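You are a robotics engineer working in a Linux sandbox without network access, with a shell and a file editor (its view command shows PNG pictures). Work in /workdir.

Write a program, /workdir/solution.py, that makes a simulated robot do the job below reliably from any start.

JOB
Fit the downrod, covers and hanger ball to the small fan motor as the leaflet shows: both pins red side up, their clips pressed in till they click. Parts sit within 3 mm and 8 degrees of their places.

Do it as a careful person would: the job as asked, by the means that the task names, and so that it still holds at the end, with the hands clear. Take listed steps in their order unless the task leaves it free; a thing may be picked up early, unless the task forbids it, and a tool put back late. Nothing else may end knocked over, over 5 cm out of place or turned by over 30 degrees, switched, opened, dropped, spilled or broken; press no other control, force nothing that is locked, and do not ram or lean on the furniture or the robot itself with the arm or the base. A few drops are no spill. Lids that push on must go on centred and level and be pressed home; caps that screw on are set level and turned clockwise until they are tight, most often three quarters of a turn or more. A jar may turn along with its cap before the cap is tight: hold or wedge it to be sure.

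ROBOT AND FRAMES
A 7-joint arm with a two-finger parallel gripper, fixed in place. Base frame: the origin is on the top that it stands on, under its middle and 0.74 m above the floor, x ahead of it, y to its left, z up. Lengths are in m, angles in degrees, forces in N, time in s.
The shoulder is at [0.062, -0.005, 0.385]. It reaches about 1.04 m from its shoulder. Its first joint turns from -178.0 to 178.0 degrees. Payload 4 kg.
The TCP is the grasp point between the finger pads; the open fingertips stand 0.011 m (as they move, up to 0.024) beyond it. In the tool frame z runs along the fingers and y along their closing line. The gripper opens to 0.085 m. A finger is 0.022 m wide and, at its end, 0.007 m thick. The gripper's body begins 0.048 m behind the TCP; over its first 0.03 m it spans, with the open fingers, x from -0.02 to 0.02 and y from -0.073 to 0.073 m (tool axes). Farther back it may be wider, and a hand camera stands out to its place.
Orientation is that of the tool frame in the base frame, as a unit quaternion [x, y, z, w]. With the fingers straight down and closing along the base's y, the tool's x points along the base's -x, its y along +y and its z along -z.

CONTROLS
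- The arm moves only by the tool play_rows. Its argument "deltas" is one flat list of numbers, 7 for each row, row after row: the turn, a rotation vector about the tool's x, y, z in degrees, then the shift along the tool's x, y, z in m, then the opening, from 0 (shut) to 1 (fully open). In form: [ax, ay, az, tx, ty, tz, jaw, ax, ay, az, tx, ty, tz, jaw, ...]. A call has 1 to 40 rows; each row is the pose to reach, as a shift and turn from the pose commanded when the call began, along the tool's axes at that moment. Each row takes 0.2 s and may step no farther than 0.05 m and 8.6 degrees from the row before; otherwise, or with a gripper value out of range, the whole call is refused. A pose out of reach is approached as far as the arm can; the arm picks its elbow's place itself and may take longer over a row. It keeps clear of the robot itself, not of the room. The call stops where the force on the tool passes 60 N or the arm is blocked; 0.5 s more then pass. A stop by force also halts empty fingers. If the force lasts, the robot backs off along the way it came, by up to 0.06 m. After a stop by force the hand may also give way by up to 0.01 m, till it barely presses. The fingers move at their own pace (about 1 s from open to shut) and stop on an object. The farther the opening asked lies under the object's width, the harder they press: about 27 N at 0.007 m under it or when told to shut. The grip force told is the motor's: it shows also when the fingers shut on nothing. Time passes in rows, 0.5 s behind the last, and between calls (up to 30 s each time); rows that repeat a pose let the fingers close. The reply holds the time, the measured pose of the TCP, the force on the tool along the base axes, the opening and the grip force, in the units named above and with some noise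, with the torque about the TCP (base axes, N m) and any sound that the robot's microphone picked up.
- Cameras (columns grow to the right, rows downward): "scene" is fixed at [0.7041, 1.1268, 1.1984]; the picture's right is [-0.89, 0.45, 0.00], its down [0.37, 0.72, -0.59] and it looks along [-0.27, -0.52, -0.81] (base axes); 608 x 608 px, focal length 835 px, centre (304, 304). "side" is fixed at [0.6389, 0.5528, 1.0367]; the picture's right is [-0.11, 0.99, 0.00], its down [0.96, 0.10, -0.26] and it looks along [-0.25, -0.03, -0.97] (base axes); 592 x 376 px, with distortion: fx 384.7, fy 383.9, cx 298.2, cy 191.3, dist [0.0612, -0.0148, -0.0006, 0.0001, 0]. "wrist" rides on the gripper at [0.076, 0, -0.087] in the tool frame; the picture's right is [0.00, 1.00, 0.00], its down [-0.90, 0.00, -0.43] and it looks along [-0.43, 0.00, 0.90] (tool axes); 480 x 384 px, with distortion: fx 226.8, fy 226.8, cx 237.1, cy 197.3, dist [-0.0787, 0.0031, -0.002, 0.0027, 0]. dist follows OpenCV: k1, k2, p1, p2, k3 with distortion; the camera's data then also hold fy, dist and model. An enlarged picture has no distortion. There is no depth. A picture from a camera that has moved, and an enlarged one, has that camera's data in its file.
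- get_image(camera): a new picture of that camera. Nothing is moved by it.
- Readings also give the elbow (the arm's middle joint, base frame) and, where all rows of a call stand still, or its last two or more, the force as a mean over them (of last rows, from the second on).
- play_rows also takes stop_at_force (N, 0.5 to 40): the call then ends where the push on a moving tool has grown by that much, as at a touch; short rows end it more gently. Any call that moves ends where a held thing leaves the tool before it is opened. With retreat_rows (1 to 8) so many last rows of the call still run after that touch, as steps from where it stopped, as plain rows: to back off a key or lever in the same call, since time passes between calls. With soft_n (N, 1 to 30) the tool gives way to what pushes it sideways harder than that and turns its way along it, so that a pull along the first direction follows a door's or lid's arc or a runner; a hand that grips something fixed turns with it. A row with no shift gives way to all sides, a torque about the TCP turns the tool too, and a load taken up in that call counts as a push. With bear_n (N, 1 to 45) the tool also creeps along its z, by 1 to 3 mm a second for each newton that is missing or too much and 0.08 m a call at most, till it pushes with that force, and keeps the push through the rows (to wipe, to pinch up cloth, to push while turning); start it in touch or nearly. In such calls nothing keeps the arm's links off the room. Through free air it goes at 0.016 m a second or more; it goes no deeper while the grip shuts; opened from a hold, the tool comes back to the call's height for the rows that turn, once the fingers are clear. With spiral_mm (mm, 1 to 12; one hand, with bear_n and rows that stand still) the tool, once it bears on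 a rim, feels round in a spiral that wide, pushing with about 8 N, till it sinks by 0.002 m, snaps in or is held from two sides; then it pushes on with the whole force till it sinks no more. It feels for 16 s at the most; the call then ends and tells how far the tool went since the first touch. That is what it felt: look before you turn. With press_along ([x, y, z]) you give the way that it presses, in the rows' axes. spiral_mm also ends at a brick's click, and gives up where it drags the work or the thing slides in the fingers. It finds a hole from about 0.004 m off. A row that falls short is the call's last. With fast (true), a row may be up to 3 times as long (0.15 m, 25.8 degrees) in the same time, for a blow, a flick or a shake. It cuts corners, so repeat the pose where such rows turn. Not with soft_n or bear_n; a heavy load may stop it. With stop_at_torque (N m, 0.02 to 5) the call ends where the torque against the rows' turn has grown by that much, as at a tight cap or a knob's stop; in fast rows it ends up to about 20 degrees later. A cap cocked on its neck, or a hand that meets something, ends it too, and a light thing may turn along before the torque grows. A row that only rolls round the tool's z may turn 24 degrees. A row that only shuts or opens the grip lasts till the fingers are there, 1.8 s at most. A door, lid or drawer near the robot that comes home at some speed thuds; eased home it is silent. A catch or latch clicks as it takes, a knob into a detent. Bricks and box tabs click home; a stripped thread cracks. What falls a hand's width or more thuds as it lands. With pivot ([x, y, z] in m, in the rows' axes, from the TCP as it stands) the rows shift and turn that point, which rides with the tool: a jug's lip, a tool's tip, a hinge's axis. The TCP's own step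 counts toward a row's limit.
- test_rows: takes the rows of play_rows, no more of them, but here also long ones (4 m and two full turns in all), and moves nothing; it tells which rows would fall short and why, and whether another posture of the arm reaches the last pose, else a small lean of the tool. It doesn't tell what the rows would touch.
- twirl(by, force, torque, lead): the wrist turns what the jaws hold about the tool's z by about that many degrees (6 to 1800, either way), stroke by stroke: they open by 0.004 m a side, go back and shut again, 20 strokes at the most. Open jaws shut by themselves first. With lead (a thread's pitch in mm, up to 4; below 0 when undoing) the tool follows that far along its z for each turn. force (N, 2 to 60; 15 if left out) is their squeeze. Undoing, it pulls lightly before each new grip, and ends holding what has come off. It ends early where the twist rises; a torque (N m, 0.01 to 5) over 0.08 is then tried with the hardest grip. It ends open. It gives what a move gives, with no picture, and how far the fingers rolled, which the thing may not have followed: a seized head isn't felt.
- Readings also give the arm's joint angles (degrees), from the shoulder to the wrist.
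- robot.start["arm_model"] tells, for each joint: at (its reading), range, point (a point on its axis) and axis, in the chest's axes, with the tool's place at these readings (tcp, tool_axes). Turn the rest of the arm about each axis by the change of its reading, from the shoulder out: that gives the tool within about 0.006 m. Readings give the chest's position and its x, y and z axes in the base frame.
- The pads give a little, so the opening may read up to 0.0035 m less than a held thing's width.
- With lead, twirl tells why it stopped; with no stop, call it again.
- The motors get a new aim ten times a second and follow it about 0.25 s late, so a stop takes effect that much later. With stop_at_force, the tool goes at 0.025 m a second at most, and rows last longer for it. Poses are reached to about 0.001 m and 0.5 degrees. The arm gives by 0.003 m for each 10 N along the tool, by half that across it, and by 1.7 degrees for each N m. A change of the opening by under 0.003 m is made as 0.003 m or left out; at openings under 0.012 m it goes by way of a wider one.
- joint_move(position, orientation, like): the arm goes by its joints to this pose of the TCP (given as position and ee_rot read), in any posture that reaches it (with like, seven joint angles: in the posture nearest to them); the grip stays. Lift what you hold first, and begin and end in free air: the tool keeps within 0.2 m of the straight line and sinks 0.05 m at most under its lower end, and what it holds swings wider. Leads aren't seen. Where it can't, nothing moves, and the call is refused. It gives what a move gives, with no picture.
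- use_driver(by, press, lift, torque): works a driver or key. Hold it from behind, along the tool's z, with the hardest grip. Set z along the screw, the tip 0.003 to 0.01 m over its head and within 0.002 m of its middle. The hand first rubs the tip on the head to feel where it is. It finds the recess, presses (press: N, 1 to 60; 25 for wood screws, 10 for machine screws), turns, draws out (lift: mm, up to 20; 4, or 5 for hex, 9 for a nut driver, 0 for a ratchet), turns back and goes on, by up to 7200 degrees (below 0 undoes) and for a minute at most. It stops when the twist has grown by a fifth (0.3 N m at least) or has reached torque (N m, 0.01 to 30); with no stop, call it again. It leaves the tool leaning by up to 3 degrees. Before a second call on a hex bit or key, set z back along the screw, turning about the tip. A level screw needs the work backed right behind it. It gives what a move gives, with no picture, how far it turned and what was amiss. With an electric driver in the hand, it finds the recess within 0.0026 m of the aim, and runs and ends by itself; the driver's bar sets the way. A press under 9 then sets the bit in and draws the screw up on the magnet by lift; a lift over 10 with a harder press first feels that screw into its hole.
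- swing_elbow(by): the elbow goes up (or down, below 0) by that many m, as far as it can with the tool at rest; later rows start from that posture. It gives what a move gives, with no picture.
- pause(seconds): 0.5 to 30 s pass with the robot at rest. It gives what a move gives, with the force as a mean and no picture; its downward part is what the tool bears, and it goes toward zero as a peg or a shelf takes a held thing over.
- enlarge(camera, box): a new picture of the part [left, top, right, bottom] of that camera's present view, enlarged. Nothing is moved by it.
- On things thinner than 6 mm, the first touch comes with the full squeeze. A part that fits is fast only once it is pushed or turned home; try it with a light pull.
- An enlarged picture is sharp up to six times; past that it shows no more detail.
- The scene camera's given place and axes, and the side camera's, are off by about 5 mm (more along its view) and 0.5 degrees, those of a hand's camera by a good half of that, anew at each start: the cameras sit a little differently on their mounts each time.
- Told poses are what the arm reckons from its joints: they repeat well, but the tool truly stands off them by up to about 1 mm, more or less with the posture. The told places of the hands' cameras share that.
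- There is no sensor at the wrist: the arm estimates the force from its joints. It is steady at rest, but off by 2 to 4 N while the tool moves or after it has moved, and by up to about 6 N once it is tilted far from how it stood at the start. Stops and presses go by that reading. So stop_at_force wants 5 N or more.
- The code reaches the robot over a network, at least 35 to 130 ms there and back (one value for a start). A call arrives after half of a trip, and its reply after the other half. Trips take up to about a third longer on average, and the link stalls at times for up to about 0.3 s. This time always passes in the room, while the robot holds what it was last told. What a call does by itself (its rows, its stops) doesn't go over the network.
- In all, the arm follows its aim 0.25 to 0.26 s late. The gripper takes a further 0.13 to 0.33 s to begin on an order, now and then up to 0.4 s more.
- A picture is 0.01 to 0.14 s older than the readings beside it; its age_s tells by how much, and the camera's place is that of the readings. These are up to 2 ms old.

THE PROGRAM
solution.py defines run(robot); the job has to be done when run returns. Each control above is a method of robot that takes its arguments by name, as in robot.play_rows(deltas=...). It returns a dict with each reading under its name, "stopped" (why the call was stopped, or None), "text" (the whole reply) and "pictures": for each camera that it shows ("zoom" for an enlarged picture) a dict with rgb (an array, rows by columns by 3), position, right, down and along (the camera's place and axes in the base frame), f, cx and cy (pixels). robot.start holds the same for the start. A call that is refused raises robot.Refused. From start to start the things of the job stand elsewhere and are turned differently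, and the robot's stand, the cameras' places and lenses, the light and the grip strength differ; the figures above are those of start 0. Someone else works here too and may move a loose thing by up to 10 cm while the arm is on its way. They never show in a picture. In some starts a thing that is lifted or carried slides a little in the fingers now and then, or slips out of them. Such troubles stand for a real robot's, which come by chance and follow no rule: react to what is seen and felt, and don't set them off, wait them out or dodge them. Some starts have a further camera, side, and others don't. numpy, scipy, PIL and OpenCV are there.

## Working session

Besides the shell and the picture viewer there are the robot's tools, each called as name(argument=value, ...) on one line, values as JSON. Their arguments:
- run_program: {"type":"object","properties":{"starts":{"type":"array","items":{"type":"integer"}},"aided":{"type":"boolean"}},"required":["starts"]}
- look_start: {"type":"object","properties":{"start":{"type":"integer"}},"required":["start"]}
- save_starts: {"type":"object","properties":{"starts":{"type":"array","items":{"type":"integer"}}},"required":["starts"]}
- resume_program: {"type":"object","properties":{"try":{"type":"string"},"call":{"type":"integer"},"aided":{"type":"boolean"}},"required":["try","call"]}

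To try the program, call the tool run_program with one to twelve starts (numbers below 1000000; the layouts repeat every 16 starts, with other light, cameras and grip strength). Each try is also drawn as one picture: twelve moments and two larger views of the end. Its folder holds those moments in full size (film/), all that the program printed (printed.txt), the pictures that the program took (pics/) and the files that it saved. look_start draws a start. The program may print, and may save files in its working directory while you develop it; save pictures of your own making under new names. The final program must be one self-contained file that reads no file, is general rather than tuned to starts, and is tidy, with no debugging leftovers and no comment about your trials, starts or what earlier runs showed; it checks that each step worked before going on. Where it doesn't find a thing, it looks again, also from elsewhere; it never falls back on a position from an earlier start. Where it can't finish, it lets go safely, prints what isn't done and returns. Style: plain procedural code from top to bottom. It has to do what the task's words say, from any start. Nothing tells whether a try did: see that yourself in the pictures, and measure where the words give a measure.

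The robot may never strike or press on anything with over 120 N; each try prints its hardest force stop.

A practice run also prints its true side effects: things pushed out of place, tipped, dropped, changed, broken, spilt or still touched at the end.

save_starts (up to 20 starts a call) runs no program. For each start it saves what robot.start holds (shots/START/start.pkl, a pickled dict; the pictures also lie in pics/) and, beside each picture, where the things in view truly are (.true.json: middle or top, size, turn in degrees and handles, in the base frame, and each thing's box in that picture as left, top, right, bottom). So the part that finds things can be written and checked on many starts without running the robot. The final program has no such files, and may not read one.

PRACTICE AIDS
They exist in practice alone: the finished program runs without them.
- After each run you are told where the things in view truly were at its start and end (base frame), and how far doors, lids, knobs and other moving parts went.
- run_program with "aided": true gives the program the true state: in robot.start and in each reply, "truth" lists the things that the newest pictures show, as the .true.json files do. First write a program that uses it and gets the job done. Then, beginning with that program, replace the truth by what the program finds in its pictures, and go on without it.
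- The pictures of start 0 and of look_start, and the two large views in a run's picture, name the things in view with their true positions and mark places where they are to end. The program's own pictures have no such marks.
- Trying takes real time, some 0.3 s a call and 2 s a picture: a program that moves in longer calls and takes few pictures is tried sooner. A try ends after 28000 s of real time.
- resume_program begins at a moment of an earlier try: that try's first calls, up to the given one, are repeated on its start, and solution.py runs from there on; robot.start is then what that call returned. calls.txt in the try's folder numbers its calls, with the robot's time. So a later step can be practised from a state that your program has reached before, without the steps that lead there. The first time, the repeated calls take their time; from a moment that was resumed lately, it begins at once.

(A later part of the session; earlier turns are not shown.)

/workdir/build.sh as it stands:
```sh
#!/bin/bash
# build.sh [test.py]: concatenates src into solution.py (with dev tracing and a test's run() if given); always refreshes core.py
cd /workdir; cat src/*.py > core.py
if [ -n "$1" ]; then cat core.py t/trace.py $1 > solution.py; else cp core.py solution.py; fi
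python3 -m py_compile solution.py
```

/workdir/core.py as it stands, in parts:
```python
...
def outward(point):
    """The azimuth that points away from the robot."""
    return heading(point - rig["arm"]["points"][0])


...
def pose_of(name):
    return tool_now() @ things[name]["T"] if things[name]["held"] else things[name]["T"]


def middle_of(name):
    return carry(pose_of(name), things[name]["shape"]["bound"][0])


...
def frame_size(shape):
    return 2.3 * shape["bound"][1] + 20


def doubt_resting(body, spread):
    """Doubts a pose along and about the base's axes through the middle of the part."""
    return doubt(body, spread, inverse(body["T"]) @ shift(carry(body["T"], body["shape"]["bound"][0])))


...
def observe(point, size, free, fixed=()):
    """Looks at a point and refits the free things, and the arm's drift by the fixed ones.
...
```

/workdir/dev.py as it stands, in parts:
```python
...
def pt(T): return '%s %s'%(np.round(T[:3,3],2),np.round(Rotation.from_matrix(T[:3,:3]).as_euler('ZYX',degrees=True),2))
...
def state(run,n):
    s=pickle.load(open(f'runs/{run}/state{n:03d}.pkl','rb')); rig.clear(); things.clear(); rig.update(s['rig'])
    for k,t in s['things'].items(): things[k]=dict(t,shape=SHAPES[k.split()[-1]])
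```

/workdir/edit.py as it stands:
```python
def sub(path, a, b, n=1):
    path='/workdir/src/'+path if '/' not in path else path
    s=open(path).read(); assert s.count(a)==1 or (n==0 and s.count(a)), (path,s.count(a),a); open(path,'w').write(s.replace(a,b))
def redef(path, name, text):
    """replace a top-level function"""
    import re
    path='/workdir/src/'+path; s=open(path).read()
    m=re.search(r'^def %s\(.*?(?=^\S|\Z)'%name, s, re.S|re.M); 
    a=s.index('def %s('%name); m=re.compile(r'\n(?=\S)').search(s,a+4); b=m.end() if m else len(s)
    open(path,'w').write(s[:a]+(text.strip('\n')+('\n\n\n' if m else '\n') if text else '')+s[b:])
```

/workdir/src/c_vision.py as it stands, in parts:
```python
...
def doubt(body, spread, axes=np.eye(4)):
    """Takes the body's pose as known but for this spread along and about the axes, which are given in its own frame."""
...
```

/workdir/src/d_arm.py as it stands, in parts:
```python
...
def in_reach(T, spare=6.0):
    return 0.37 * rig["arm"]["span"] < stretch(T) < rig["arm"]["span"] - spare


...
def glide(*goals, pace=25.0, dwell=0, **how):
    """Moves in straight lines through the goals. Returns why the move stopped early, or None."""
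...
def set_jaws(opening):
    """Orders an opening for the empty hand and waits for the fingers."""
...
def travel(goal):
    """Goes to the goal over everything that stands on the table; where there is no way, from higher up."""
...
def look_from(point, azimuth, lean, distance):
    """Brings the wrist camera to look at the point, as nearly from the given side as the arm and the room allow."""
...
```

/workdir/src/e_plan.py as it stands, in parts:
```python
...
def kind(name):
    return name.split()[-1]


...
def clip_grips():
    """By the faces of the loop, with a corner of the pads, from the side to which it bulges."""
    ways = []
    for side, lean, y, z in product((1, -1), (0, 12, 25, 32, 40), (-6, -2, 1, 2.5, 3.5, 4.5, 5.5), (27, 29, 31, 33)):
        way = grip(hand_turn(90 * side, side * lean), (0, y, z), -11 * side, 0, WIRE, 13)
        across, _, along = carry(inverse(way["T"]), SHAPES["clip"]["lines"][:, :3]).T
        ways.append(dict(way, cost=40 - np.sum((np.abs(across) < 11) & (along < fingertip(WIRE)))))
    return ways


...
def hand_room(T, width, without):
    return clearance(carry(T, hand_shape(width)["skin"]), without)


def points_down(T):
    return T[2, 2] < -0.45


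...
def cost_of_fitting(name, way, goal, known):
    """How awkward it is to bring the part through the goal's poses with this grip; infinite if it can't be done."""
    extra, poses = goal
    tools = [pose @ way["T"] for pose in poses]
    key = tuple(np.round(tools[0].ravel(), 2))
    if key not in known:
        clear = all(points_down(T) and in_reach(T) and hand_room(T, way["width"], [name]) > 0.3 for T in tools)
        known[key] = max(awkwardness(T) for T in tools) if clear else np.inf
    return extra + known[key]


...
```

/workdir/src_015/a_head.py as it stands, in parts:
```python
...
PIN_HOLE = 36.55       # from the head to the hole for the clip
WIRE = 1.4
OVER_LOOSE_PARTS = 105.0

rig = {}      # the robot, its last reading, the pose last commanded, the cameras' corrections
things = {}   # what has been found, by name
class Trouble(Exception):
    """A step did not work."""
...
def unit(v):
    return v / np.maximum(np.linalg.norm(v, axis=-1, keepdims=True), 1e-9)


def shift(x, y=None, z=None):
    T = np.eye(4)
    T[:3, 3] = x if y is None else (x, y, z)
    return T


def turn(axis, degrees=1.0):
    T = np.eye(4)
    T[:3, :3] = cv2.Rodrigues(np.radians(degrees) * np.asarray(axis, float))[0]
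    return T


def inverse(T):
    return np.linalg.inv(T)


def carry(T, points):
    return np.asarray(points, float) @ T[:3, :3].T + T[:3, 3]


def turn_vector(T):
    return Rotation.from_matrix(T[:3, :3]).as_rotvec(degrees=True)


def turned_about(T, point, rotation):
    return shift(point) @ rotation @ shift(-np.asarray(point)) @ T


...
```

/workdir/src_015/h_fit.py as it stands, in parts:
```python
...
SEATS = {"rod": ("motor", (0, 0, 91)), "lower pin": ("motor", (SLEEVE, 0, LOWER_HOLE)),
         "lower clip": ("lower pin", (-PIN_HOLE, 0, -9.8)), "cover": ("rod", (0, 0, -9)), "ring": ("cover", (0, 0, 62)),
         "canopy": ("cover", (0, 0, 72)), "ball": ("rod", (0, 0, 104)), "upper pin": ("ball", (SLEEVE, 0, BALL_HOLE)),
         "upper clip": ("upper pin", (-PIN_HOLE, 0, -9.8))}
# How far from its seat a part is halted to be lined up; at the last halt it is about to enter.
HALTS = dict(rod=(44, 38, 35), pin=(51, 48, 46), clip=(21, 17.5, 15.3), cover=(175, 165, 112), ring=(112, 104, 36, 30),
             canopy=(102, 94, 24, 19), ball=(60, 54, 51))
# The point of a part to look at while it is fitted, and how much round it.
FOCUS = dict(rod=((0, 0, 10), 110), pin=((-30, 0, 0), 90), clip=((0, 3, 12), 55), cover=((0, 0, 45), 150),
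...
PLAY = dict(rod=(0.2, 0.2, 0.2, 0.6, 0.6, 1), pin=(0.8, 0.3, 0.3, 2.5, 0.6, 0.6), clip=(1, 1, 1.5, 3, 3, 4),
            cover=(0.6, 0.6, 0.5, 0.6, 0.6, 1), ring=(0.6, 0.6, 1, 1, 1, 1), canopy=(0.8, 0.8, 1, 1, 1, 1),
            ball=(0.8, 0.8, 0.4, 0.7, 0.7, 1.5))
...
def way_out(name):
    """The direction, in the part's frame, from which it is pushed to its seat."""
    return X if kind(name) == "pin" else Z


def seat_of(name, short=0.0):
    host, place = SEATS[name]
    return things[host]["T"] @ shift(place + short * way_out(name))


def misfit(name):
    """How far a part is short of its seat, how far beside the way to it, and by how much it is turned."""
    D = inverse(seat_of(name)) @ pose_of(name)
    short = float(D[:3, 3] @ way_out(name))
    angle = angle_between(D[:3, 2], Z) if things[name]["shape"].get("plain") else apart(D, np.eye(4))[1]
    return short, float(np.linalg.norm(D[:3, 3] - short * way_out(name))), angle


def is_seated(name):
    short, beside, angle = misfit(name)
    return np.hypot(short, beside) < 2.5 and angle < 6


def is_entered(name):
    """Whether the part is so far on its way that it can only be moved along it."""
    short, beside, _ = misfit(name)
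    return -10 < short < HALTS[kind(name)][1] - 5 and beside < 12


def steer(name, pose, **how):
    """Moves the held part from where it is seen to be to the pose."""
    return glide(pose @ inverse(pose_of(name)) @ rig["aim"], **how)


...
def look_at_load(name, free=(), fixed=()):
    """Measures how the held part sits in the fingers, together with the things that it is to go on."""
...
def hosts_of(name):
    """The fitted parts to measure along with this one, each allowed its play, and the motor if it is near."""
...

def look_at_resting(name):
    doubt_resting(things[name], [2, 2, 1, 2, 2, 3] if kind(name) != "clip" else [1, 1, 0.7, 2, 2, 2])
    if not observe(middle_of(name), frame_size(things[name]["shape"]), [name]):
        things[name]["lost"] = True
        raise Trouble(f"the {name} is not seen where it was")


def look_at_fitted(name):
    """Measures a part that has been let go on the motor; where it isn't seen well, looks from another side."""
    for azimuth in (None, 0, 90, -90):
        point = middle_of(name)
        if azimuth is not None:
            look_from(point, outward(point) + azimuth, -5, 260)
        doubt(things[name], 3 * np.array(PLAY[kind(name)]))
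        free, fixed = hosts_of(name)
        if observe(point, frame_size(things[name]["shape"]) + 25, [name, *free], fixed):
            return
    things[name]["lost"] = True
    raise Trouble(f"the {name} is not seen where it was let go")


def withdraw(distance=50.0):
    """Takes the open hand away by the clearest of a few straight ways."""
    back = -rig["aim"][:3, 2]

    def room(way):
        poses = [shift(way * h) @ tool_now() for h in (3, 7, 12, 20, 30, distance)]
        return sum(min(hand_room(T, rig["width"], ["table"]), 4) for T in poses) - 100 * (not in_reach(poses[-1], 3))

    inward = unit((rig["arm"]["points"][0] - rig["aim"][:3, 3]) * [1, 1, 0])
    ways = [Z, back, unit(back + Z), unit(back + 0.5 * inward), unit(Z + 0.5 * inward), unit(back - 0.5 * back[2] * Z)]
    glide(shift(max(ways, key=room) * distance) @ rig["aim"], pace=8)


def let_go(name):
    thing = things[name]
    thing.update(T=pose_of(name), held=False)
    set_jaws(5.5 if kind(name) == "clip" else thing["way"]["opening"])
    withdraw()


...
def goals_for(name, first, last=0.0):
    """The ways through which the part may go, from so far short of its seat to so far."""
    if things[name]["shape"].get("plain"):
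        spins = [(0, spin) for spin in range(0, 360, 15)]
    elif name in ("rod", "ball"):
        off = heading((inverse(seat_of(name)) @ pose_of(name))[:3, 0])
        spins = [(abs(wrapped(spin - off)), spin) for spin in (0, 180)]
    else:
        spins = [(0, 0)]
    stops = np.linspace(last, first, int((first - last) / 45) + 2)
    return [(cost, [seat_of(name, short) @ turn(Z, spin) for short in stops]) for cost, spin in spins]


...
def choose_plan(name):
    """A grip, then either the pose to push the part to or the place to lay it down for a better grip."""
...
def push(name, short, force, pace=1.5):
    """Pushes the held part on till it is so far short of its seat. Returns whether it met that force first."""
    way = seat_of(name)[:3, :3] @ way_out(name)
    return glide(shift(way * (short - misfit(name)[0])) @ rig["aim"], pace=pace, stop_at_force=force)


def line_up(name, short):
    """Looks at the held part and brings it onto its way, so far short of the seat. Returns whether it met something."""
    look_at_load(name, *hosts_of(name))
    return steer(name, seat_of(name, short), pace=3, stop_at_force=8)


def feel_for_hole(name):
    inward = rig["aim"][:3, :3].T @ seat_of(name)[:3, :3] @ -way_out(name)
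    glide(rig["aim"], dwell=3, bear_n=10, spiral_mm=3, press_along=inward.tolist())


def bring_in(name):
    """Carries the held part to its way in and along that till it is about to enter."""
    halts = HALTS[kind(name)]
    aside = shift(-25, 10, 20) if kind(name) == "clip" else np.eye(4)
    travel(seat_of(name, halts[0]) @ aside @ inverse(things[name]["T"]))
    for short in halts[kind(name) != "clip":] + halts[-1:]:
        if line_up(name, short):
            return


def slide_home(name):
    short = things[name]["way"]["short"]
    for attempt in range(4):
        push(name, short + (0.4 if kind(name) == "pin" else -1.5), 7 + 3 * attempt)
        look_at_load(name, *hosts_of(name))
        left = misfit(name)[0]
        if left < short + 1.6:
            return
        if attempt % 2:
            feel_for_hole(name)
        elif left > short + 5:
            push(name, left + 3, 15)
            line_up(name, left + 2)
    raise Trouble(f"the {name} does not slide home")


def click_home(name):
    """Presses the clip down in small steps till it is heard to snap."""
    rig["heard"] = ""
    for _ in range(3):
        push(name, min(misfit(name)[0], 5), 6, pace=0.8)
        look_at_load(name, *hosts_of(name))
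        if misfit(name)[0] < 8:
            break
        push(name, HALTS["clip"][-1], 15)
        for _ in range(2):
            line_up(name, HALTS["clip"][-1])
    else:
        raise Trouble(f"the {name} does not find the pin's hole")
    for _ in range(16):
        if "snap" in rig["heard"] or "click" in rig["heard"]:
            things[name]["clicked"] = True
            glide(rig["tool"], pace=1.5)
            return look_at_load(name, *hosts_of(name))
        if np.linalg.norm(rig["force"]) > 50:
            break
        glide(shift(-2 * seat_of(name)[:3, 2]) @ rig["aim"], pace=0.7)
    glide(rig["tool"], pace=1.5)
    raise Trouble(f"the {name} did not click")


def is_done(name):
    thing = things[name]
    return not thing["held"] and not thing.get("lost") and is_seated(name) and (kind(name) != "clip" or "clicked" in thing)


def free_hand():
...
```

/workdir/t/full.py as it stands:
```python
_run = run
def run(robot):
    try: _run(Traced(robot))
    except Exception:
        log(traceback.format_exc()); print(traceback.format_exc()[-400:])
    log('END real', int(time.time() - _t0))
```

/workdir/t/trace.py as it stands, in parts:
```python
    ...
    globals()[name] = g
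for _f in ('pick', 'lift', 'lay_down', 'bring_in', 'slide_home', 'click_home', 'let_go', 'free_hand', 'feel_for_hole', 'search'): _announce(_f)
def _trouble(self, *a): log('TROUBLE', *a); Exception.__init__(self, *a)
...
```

```bash
cd /workdir && cat > e1.py <<'E'
from edit import *
H='h_fit.py'
sub(H,'''HALTS = dict(rod=(44, 38, 35), pin=(51, 48, 46), clip=(21, 17.5, 15.3), cover=(175, 165, 112), ring=(112, 104, 36, 30),
             canopy=(102, 94, 24, 19), ball=(60, 54, 51))''','''HALTS = dict(rod=(48, 43, 39, 35), pin=(54, 51, 48.5, 46), clip=(24, 21, 18, 15.3), cover=(175, 165, 112),
             ring=(112, 104, 36, 30), canopy=(102, 94, 24, 19), ball=(63, 59, 55, 51))''')
redef(H,'seat_of','''
def seat_of(name, short=0.0):
    """Where a part is to end, or so far short of that. A clip stands upright in its pin's hole, however the pin has rolled."""
    host, place = SEATS[name]
    T = things[host]["T"]
    if kind(name) == "clip":
        hole, upright = [-PIN_HOLE, 0, 0], seat_of(host)
        T = shift(carry(T, hole) - carry(upright, hole)) @ upright
    return T @ shift(place + short * way_out(name))
''')
redef(H,'is_seated','''
def is_seated(name):
    short, beside, angle = misfit(name)
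    return np.hypot(short, beside) < 2.5 and angle < (4 if name in ("rod", "ball") else 6)
''')
sub(H,"HALTS[kind(name)][1] - 5 and beside < 12","HALTS[kind(name)][-1] - 3 + 80 * (name in (\"cover\", \"ring\", \"canopy\")) and beside < 12")
redef(H,'is_entered','''
def is_entered(name):
    """Whether the part is so far on its way that it can only be moved along it."""
    short, beside, _ = misfit(name)
    return -10 < short < ENTRY[kind(name)] and beside < 12
''')
sub(H,'''# The point of a part''','''ENTRY = dict(rod=32, pin=42, clip=12, cover=160, ring=99, canopy=89, ball=48)
# The point of a part''')
redef(H,'look_at_resting','''
def look_at_resting(name):
    if is_entered(name):
        seen = look_in_place(name)
    else:
        doubt_resting(things[name], [2, 2, 1, 2, 2, 3] if kind(name) != "clip" else [1, 1, 0.7, 2, 2, 2])
        seen = observe(middle_of(name), frame_size(things[name]["shape"]), [name])
    if not seen:
        things[name]["lost"] = True
        raise Trouble(f"the {name} is not seen where it was")
''')
sub(H,'def look_at_resting(name):','''def look_in_place(name):
    """Measures a part that rests on the motor against what it rests on. Returns whether it is seen."""
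    doubt(things[name], 3 * np.array(PLAY[kind(name)]))
    free, fixed = hosts_of(name)
    return observe(middle_of(name), frame_size(things[name]["shape"]) + 25, [name, *free], fixed)


def follow_motor():
    """Measures whether the motor has slid on the board, with the rod in it."""
    motor = doubt(things["motor"], [2, 2, 0.02, 0.01, 0.01, 0.7])
    before = motor["T"]
    observe(carry(before, [0, 0, 105]), 90, ["motor"])
    things["rod"]["T"] = motor["T"] @ inverse(before) @ things["rod"]["T"]


def look_at_resting(name):''')
redef(H,'look_at_fitted','''
def look_at_fitted(name):
    """Measures a part that has been let go on the motor; where it isn't seen well, looks from another side."""
    thing, short = things[name], misfit(name)[0]
    sunk = shift(-short * seat_of(name)[:3, 2]) @ thing["T"]
    guesses = [thing["T"]] if kind(name) in ("pin", "clip") or short < 1 else [sunk, thing["T"]]
    for azimuth in (None, 0, 90, -90):
        if azimuth is not None:
            look_from(middle_of(name), outward(middle_of(name)) + azimuth, -5, 260)
        for thing["T"] in guesses:
            if look_in_place(name):
                return
    thing["lost"] = True
    raise Trouble(f"the {name} is not seen where it was let go")
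''')
sub(H,'''    back = -rig["aim"][:3, 2]
''','''    back, closing = -rig["aim"][:3, 2], rig["aim"][:3, 1]
''')
sub(H,'''    glide(shift(max(ways, key=room) * distance) @ rig["aim"], pace=8)
''','''    way = max(ways, key=room)
    glide(shift(10 * unit(way - closing * (way @ closing))) @ rig["aim"], shift(way * distance) @ rig["aim"], pace=8)
''')
sub(H,'set_jaws(5.5 if kind(name) == "clip" else thing["way"]["opening"])','set_jaws(CLIP_RELEASE if kind(name) == "clip" else thing["way"]["opening"])')
sub('a_head.py','OVER_LOOSE_PARTS = 105.0','CLIP_RELEASE = 4.8     # the opening that lets go of a clip beside the rod\nOVER_LOOSE_PARTS = 105.0')
redef(H,'feel_for_hole','')
redef(H,'bring_in','''
def bring_in(name):
    """Carries the held part to its way in and along that till it is about to enter."""
    halts = HALTS[kind(name)]
    aside = shift(-25, 10, 20) if kind(name) == "clip" else np.eye(4)
    travel(seat_of(name, halts[0]) @ aside @ inverse(things[name]["T"]))
    for short in halts[kind(name) != "clip":]:
        if line_up(name, short):
            return


def sidesteps(name, step):
    """Small steps to the sides of a part's way in, first across the edges of the cross holes."""
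    first = Z if kind(name) == "pin" else X
    return [shift(step * k * side) for k in (1, 2) for side in (first, -first, Y, -Y)]
''')
redef(H,'slide_home','''
def slide_home(name):
    """Pushes the part to its seat; where it catches on an edge, eases it back and tries a little to the side."""
    end, asides = things[name]["way"]["short"], sidesteps(name, 0.9)
    stroke_length, beyond, slack = (16, 1.2, 1.2) if kind(name) == "pin" else (200, 0.6, 3.5)
    for _ in range(20):
        target = max(end - beyond, misfit(name)[0] - stroke_length)
        stopped = push(name, target, 10 - len(asides) / 2.7)
        if stopped and name == "lower pin":
            follow_motor()
        look_at_load(name, *hosts_of(name))
        left = misfit(name)[0]
        if left < end + slack * (2 if stopped else 1):
            return
        if stopped or left > target + 3.5:
            if not asides:
                break
            push(name, left + (3 if stopped else left - target + 2), 15)
            look_at_load(name, *hosts_of(name))
            steer(name, seat_of(name, misfit(name)[0] - 1) @ asides.pop(0), pace=1, stop_at_force=12)
    raise Trouble(f"the {name} does not slide home")


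def find_hole(name):
    """Sinks the clip's straight leg into the pin's hole."""
    halts = HALTS["clip"]
    for aside in sidesteps(name, 0.6):
        push(name, min(misfit(name)[0], 5), 6, pace=0.8)
        look_at_load(name, *hosts_of(name))
        short, beside, _ = misfit(name)
        if short < 8 and beside < 2.2:
            return
        push(name, halts[-3], 15)
        line_up(name, halts[-2])
        look_at_load(name, *hosts_of(name))
        steer(name, seat_of(name, halts[-1]) @ aside, pace=3, stop_at_force=8)
    raise Trouble(f"the {name} does not find the pin's hole")


def press_down(name):
    """Presses the clip down in small steps and takes the load off again. Returns whether it was heard to snap.

    Under load the arm gives way to the side, which would twist the clip; each step makes up for that."""
    pin_out = max(0.0, misfit(SEATS[name][0])[0] - 0.6)
    seat = seat_of(name, misfit(name)[0]) @ shift(-pin_out, 0, 0)
    down, centring = -seat[:3, 2], shift(seat[:3, 3] - pose_of(name)[:3, 3])
    unloaded, line, bias = centring @ rig["aim"], carry(centring, rig["tool"][:3, 3]), rig["force"]

    def step(length):
        off = line - rig["tool"][:3, 3]
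        glide(shift(off + (length - off @ down) * down) @ rig["aim"], pace=0.7)

    rig["heard"] = ""
    for _ in range(24):
        step(1.2)
        if "snap" in rig["heard"] or np.linalg.norm(rig["force"] - bias) > 32:
            break
    glide(shift(down * ((rig["tool"][:3, 3] - line) @ down + 0.3)) @ unloaded, pace=1.5)
    step(0)
    return "snap" in rig["heard"]


def roll_upright(name):
    """Rolls the pin by its clip till both stand upright."""
    pin = SEATS[name][0]
    for _ in range(4):
        look_at_load(name, *hosts_of(name))
        roll = max((turn_vector(inverse(seat_of(n)) @ pose_of(n))[0] for n in (pin, name)), key=abs)
        if abs(roll) < 4:
            return
        axis = things[pin]["T"]
        glide(turned_about(rig["aim"], axis[:3, 3], turn(axis[:3, 0], -np.clip(0.8 * roll, -5, 5))), pace=0.7, stop_at_force=8)
''')
redef(H,'click_home','''
def click_home(name):
    for _ in range(3):
        find_hole(name)
        if press_down(name):
            things[name]["clicked"] = True
            return roll_upright(name)
        push(name, 7, 30)
        look_at_load(name, *hosts_of(name))
    raise Trouble(f"the {name} did not click")
''')
redef(H,'is_done','''
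def is_done(name):
    thing = things[name]
    return not thing["held"] and not thing.get("lost") and ("clicked" in thing if kind(name) == "clip" else is_seated(name))
''')
sub(H,'''    stops = np.linspace(last, first, int((first - last) / 45) + 2)
''','''    stops = [last, *[-2] * (kind(name) == "clip"), *np.linspace(last, first, int((first - last) / 45) + 2)[1:]]
''')
P='e_plan.py'
sub(P,'''    for side, lean, y, z in product((1, -1), (0, 12, 25, 32, 40), (-6, -2, 1, 2.5, 3.5, 4.5, 5.5), (27, 29, 31, 33)):''',
'''    for side, lean, y, z in product((1, -1), (0, 12, 25, 32, 40), (-6, -2, 1, 2.5, 3.5, 4.5, 5.5), (27, 29, 31, 32.5, 34)):''')
sub(P,'''        clear = all(points_down(T) and in_reach(T) and hand_room(T, way["width"], [name]) > 0.3 for T in tools)
''','''        clear = all(points_down(T) and in_reach(T) and hand_room(T, way["width"], [name]) > 0.6 for T in tools)
        clear = clear and hand_room(tools[0], way["width"] + 3.5, [name]) > 0
''')
E
python3 e1.py; sed -i "s/'feel_for_hole', /'find_hole', 'press_down', 'roll_upright', 'stand_tall', /" t/trace.py; cat t/mock.py | head -70; ./build.sh t/full.py; cat > t/c2.py <<'E'
from dev import *
import glob,sys
for run in sys.argv[1:]:
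    n=[int(f[-7:-4]) for f in sorted(glob.glob(f'runs/015_start{run}/state*'))][2]; state('015_start'+run,n)
    p=choose_plan('lower clip')
    if p is None: print(run,None); continue
    way=p[0]; print(run,pt(way['T']),way['point'],way['cost'],np.round(misfit('lower pin'),1),[round(hand_room(seat_of('lower clip',s)@way['T'],w,['lower clip']),1) for s,w in ((0,1.4),(-2,1.4),(0,4.8))])
E
python3 -m t.c2 96 97 98 99 102 103 104 106 109
```

```text
# kinematic dry run of the whole job on true layouts: perfect vision, joint_move always follows `like`
import sys,time,core
from dev import *
class Mock:
    class Refused(Exception): pass
    def reply(s,T,q,w=None):
        s.T,s.q=T,q
        return {'position':T[:3,3]/1000,'ee_rot':Rotation.from_matrix(T[:3,:3]).as_quat(),'width':s.w/1000,'joint angles':q,'force':[0,0,0],'stopped':None,'heard':'snap'}
    def joint_move(s,position,like,orientation):
        T=shift(np.array(position)*1000); T[:3,:3]=Rotation.from_quat(orientation).as_matrix(); q=np.array(like)
        P=[chain(x)[0] for x in np.linspace(s.q,q,12)]
        s.notes.append((max(p[2,3] for p in P),max(p[2,2] for p in P),np.abs(q-s.q).max(),held(),np.round(q).astype(int)))
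        return s.reply(T,q)
    def play_rows(s,deltas,**k):
        T0,q=s.T,s.q
        for r in np.reshape(deltas,(-1,7)):
            T=T0@shift(r[3:6]*1000)@turn(r[:3]); q2=settle_near(T,q)
            if q2 is None or beyond_range(q2,-0.5).any(): s.bad.append((s.step,None if q2 is None else np.round(q2).astype(int)))
            q=q if q2 is None else q2
        s.w=max(r[6]*85,s.hold)
        return s.reply(T,q)
    def pause(s,seconds): return s.reply(s.T,s.q)
core.observe=lambda *a,**k: True
_pick=core.pick
def pick(name,way):
    m=rig['robot']; m.hold=way['width']; return _pick(name,way)
core.pick=pick
def click_home(name): push(name,0,5); things[name]['clicked']=True
core.click_home=click_home
for n in map(int,sys.argv[1:]):
    world(n); m=Mock(); m.T,m.q,m.w,m.hold,m.notes,m.bad=rig['tool'],rig['joints'],85,0,[],[]; rig['robot']=m
    for a,b in (('pin 1','lower pin'),('pin 2','upper pin'),('clip 1','lower clip'),('clip 2','upper clip')): things[b]=things.pop(a)
    t=time.process_time(); print('layout',n)
    try:
        m.step='over'; over(-230,-50)
        for name in SEATS:
            m.step=name; m.notes=[]; fit_part(name)
            for z,up,dq,h,q in m.notes:
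                if up>-0.35 or dq>200 or (h and z>400): print('   ',name,'held' if h else 'free','z %.0f up %.2f dq %.0f'%(z,up,dq),q)
    except Trouble as e: print('   FAILED',name,e)
    seen=set(); print('   bad',[b for b in m.bad if not (b[0] in seen or seen.add(b[0]))],'cpu %.0f'%(time.process_time()-t),flush=True)
96 [-0.   27.83 45.97] [ 90.  32. 180.] [ 0.   5.5 31. ] 26 [-0.9  2.   0.6] [1.8, 0.6, 0.6]
97 [ 0.   26.83 47.47] [-90. -32. 180.] [ 0.   4.5 32.5] 25 [0.7 0.5 1.1] [1.6, 0.7, 0.8]
98 [-0.   27.69 45.72] [ 90.  40. 180.] [ 0.   3.5 34. ] 23 [0.4 0.5 1. ] [1.2, 0.8, 0.2]
99 [ 0.   26.83 47.47] [-90. -32. 180.] [ 0.   4.5 32.5] 25 [0.8 0.5 0.6] [1.2, 0.7, 0.6]
102 [ 0.   27.69 45.72] [-90. -40. 180.] [ 0.   3.5 34. ] 23 [-0.2  0.8  0.9] [1.4, 0.6, 0.4]
103 [-0.   26.83 48.97] [ 90.  32. 180.] [ 0.   4.5 34. ] 26 [1.1 0.5 1.2] [1.6, 1.4, 0.8]
104 [-0.   26.83 47.47] [ 90.  32. 180.] [ 0.   4.5 32.5] 25 [0.4 0.5 1.1] [1.6, 0.7, 0.8]
106 [-0.   23.84 51.58] [ 90.  25. 180.] [ 0.   3.5 34. ] 23 [1.4 0.7 1.7] [1.4, 1.4, 0.4]
109 [-0.   26.83 47.47] [ 90.  32. 180.] [ 0.   4.5 32.5] 25 [0.4 0.5 0.7] [1.6, 0.7, 0.8]
```

```bash
cd /workdir && python3 - <<'E'
from edit import *
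sub('e_plan.py','way["width"] + 3.5, [name]) > 0\n','way["width"] + 3.5, [name]) > -0.7\n')
E
./build.sh t/full.py; python3 -m t.c2 96 97 98 99 102 103 104 106 109; (python3 -m t.mock 0 1 2 3 4 5 6 7 > /tmp/m1.txt 2>&1 & python3 -m t.mock 8 9 10 11 12 13 14 15 > /tmp/m2.txt 2>&1; wait; cat /tmp/m1.txt /tmp/m2.txt | grep -v "free z\|held z")
```

```text
96 [-0.   24.83 48.97] [ 90.  32. 180.] [ 0.   2.5 34. ] 21 [-0.9  2.   0.6] [1.0, 1.0, -0.2]
97 [ 0.   25.83 47.47] [-90. -32. 180.] [ 0.   3.5 32.5] 22 [0.7 0.5 1.1] [0.6, 0.6, -0.4]
98 [-0.   25.83 47.47] [ 90.  32. 180.] [ 0.   3.5 32.5] 22 [0.4 0.5 1. ] [1.0, 1.0, -0.2]
99 [ 0.   26.83 47.47] [-90. -32. 180.] [ 0.   4.5 32.5] 25 [0.8 0.5 0.6] [1.2, 0.7, 0.6]
102 [ 0.   27.69 45.72] [-90. -40. 180.] [ 0.   3.5 34. ] 23 [-0.2  0.8  0.9] [1.4, 0.6, 0.4]
103 [-0.   26.83 48.97] [ 90.  32. 180.] [ 0.   4.5 34. ] 26 [1.1 0.5 1.2] [1.6, 1.4, 0.8]
104 [-0.   25.83 48.97] [ 90.  32. 180.] [ 0.   3.5 34. ] 23 [0.4 0.5 1.1] [0.8, 0.8, -0.4]
106 [-0.   23.84 51.58] [ 90.  25. 180.] [ 0.   3.5 34. ] 23 [1.4 0.7 1.7] [1.4, 1.4, 0.4]
109 [-0.   25.83 48.97] [ 90.  32. 180.] [ 0.   3.5 34. ] 23 [0.4 0.5 0.7] [0.6, 0.6, -0.4]
layout 0
   bad [] cpu 67
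layout 1
   bad [] cpu 59
layout 2
   bad [] cpu 74
layout 3
   bad [] cpu 69
layout 4
   bad [] cpu 52
layout 5
   bad [] cpu 82
layout 6
   bad [] cpu 54
layout 7
   bad [] cpu 57
layout 8
   bad [] cpu 59
layout 9
   bad [] cpu 61
layout 10
   bad [] cpu 66
layout 11
   bad [] cpu 61
layout 12
   bad [] cpu 70
layout 13
   bad [] cpu 79
layout 14
   bad [] cpu 58
layout 15
   bad [] cpu 50
```

```bash
cd /workdir && ./build.sh t/full.py
```

```text
(no output)
```

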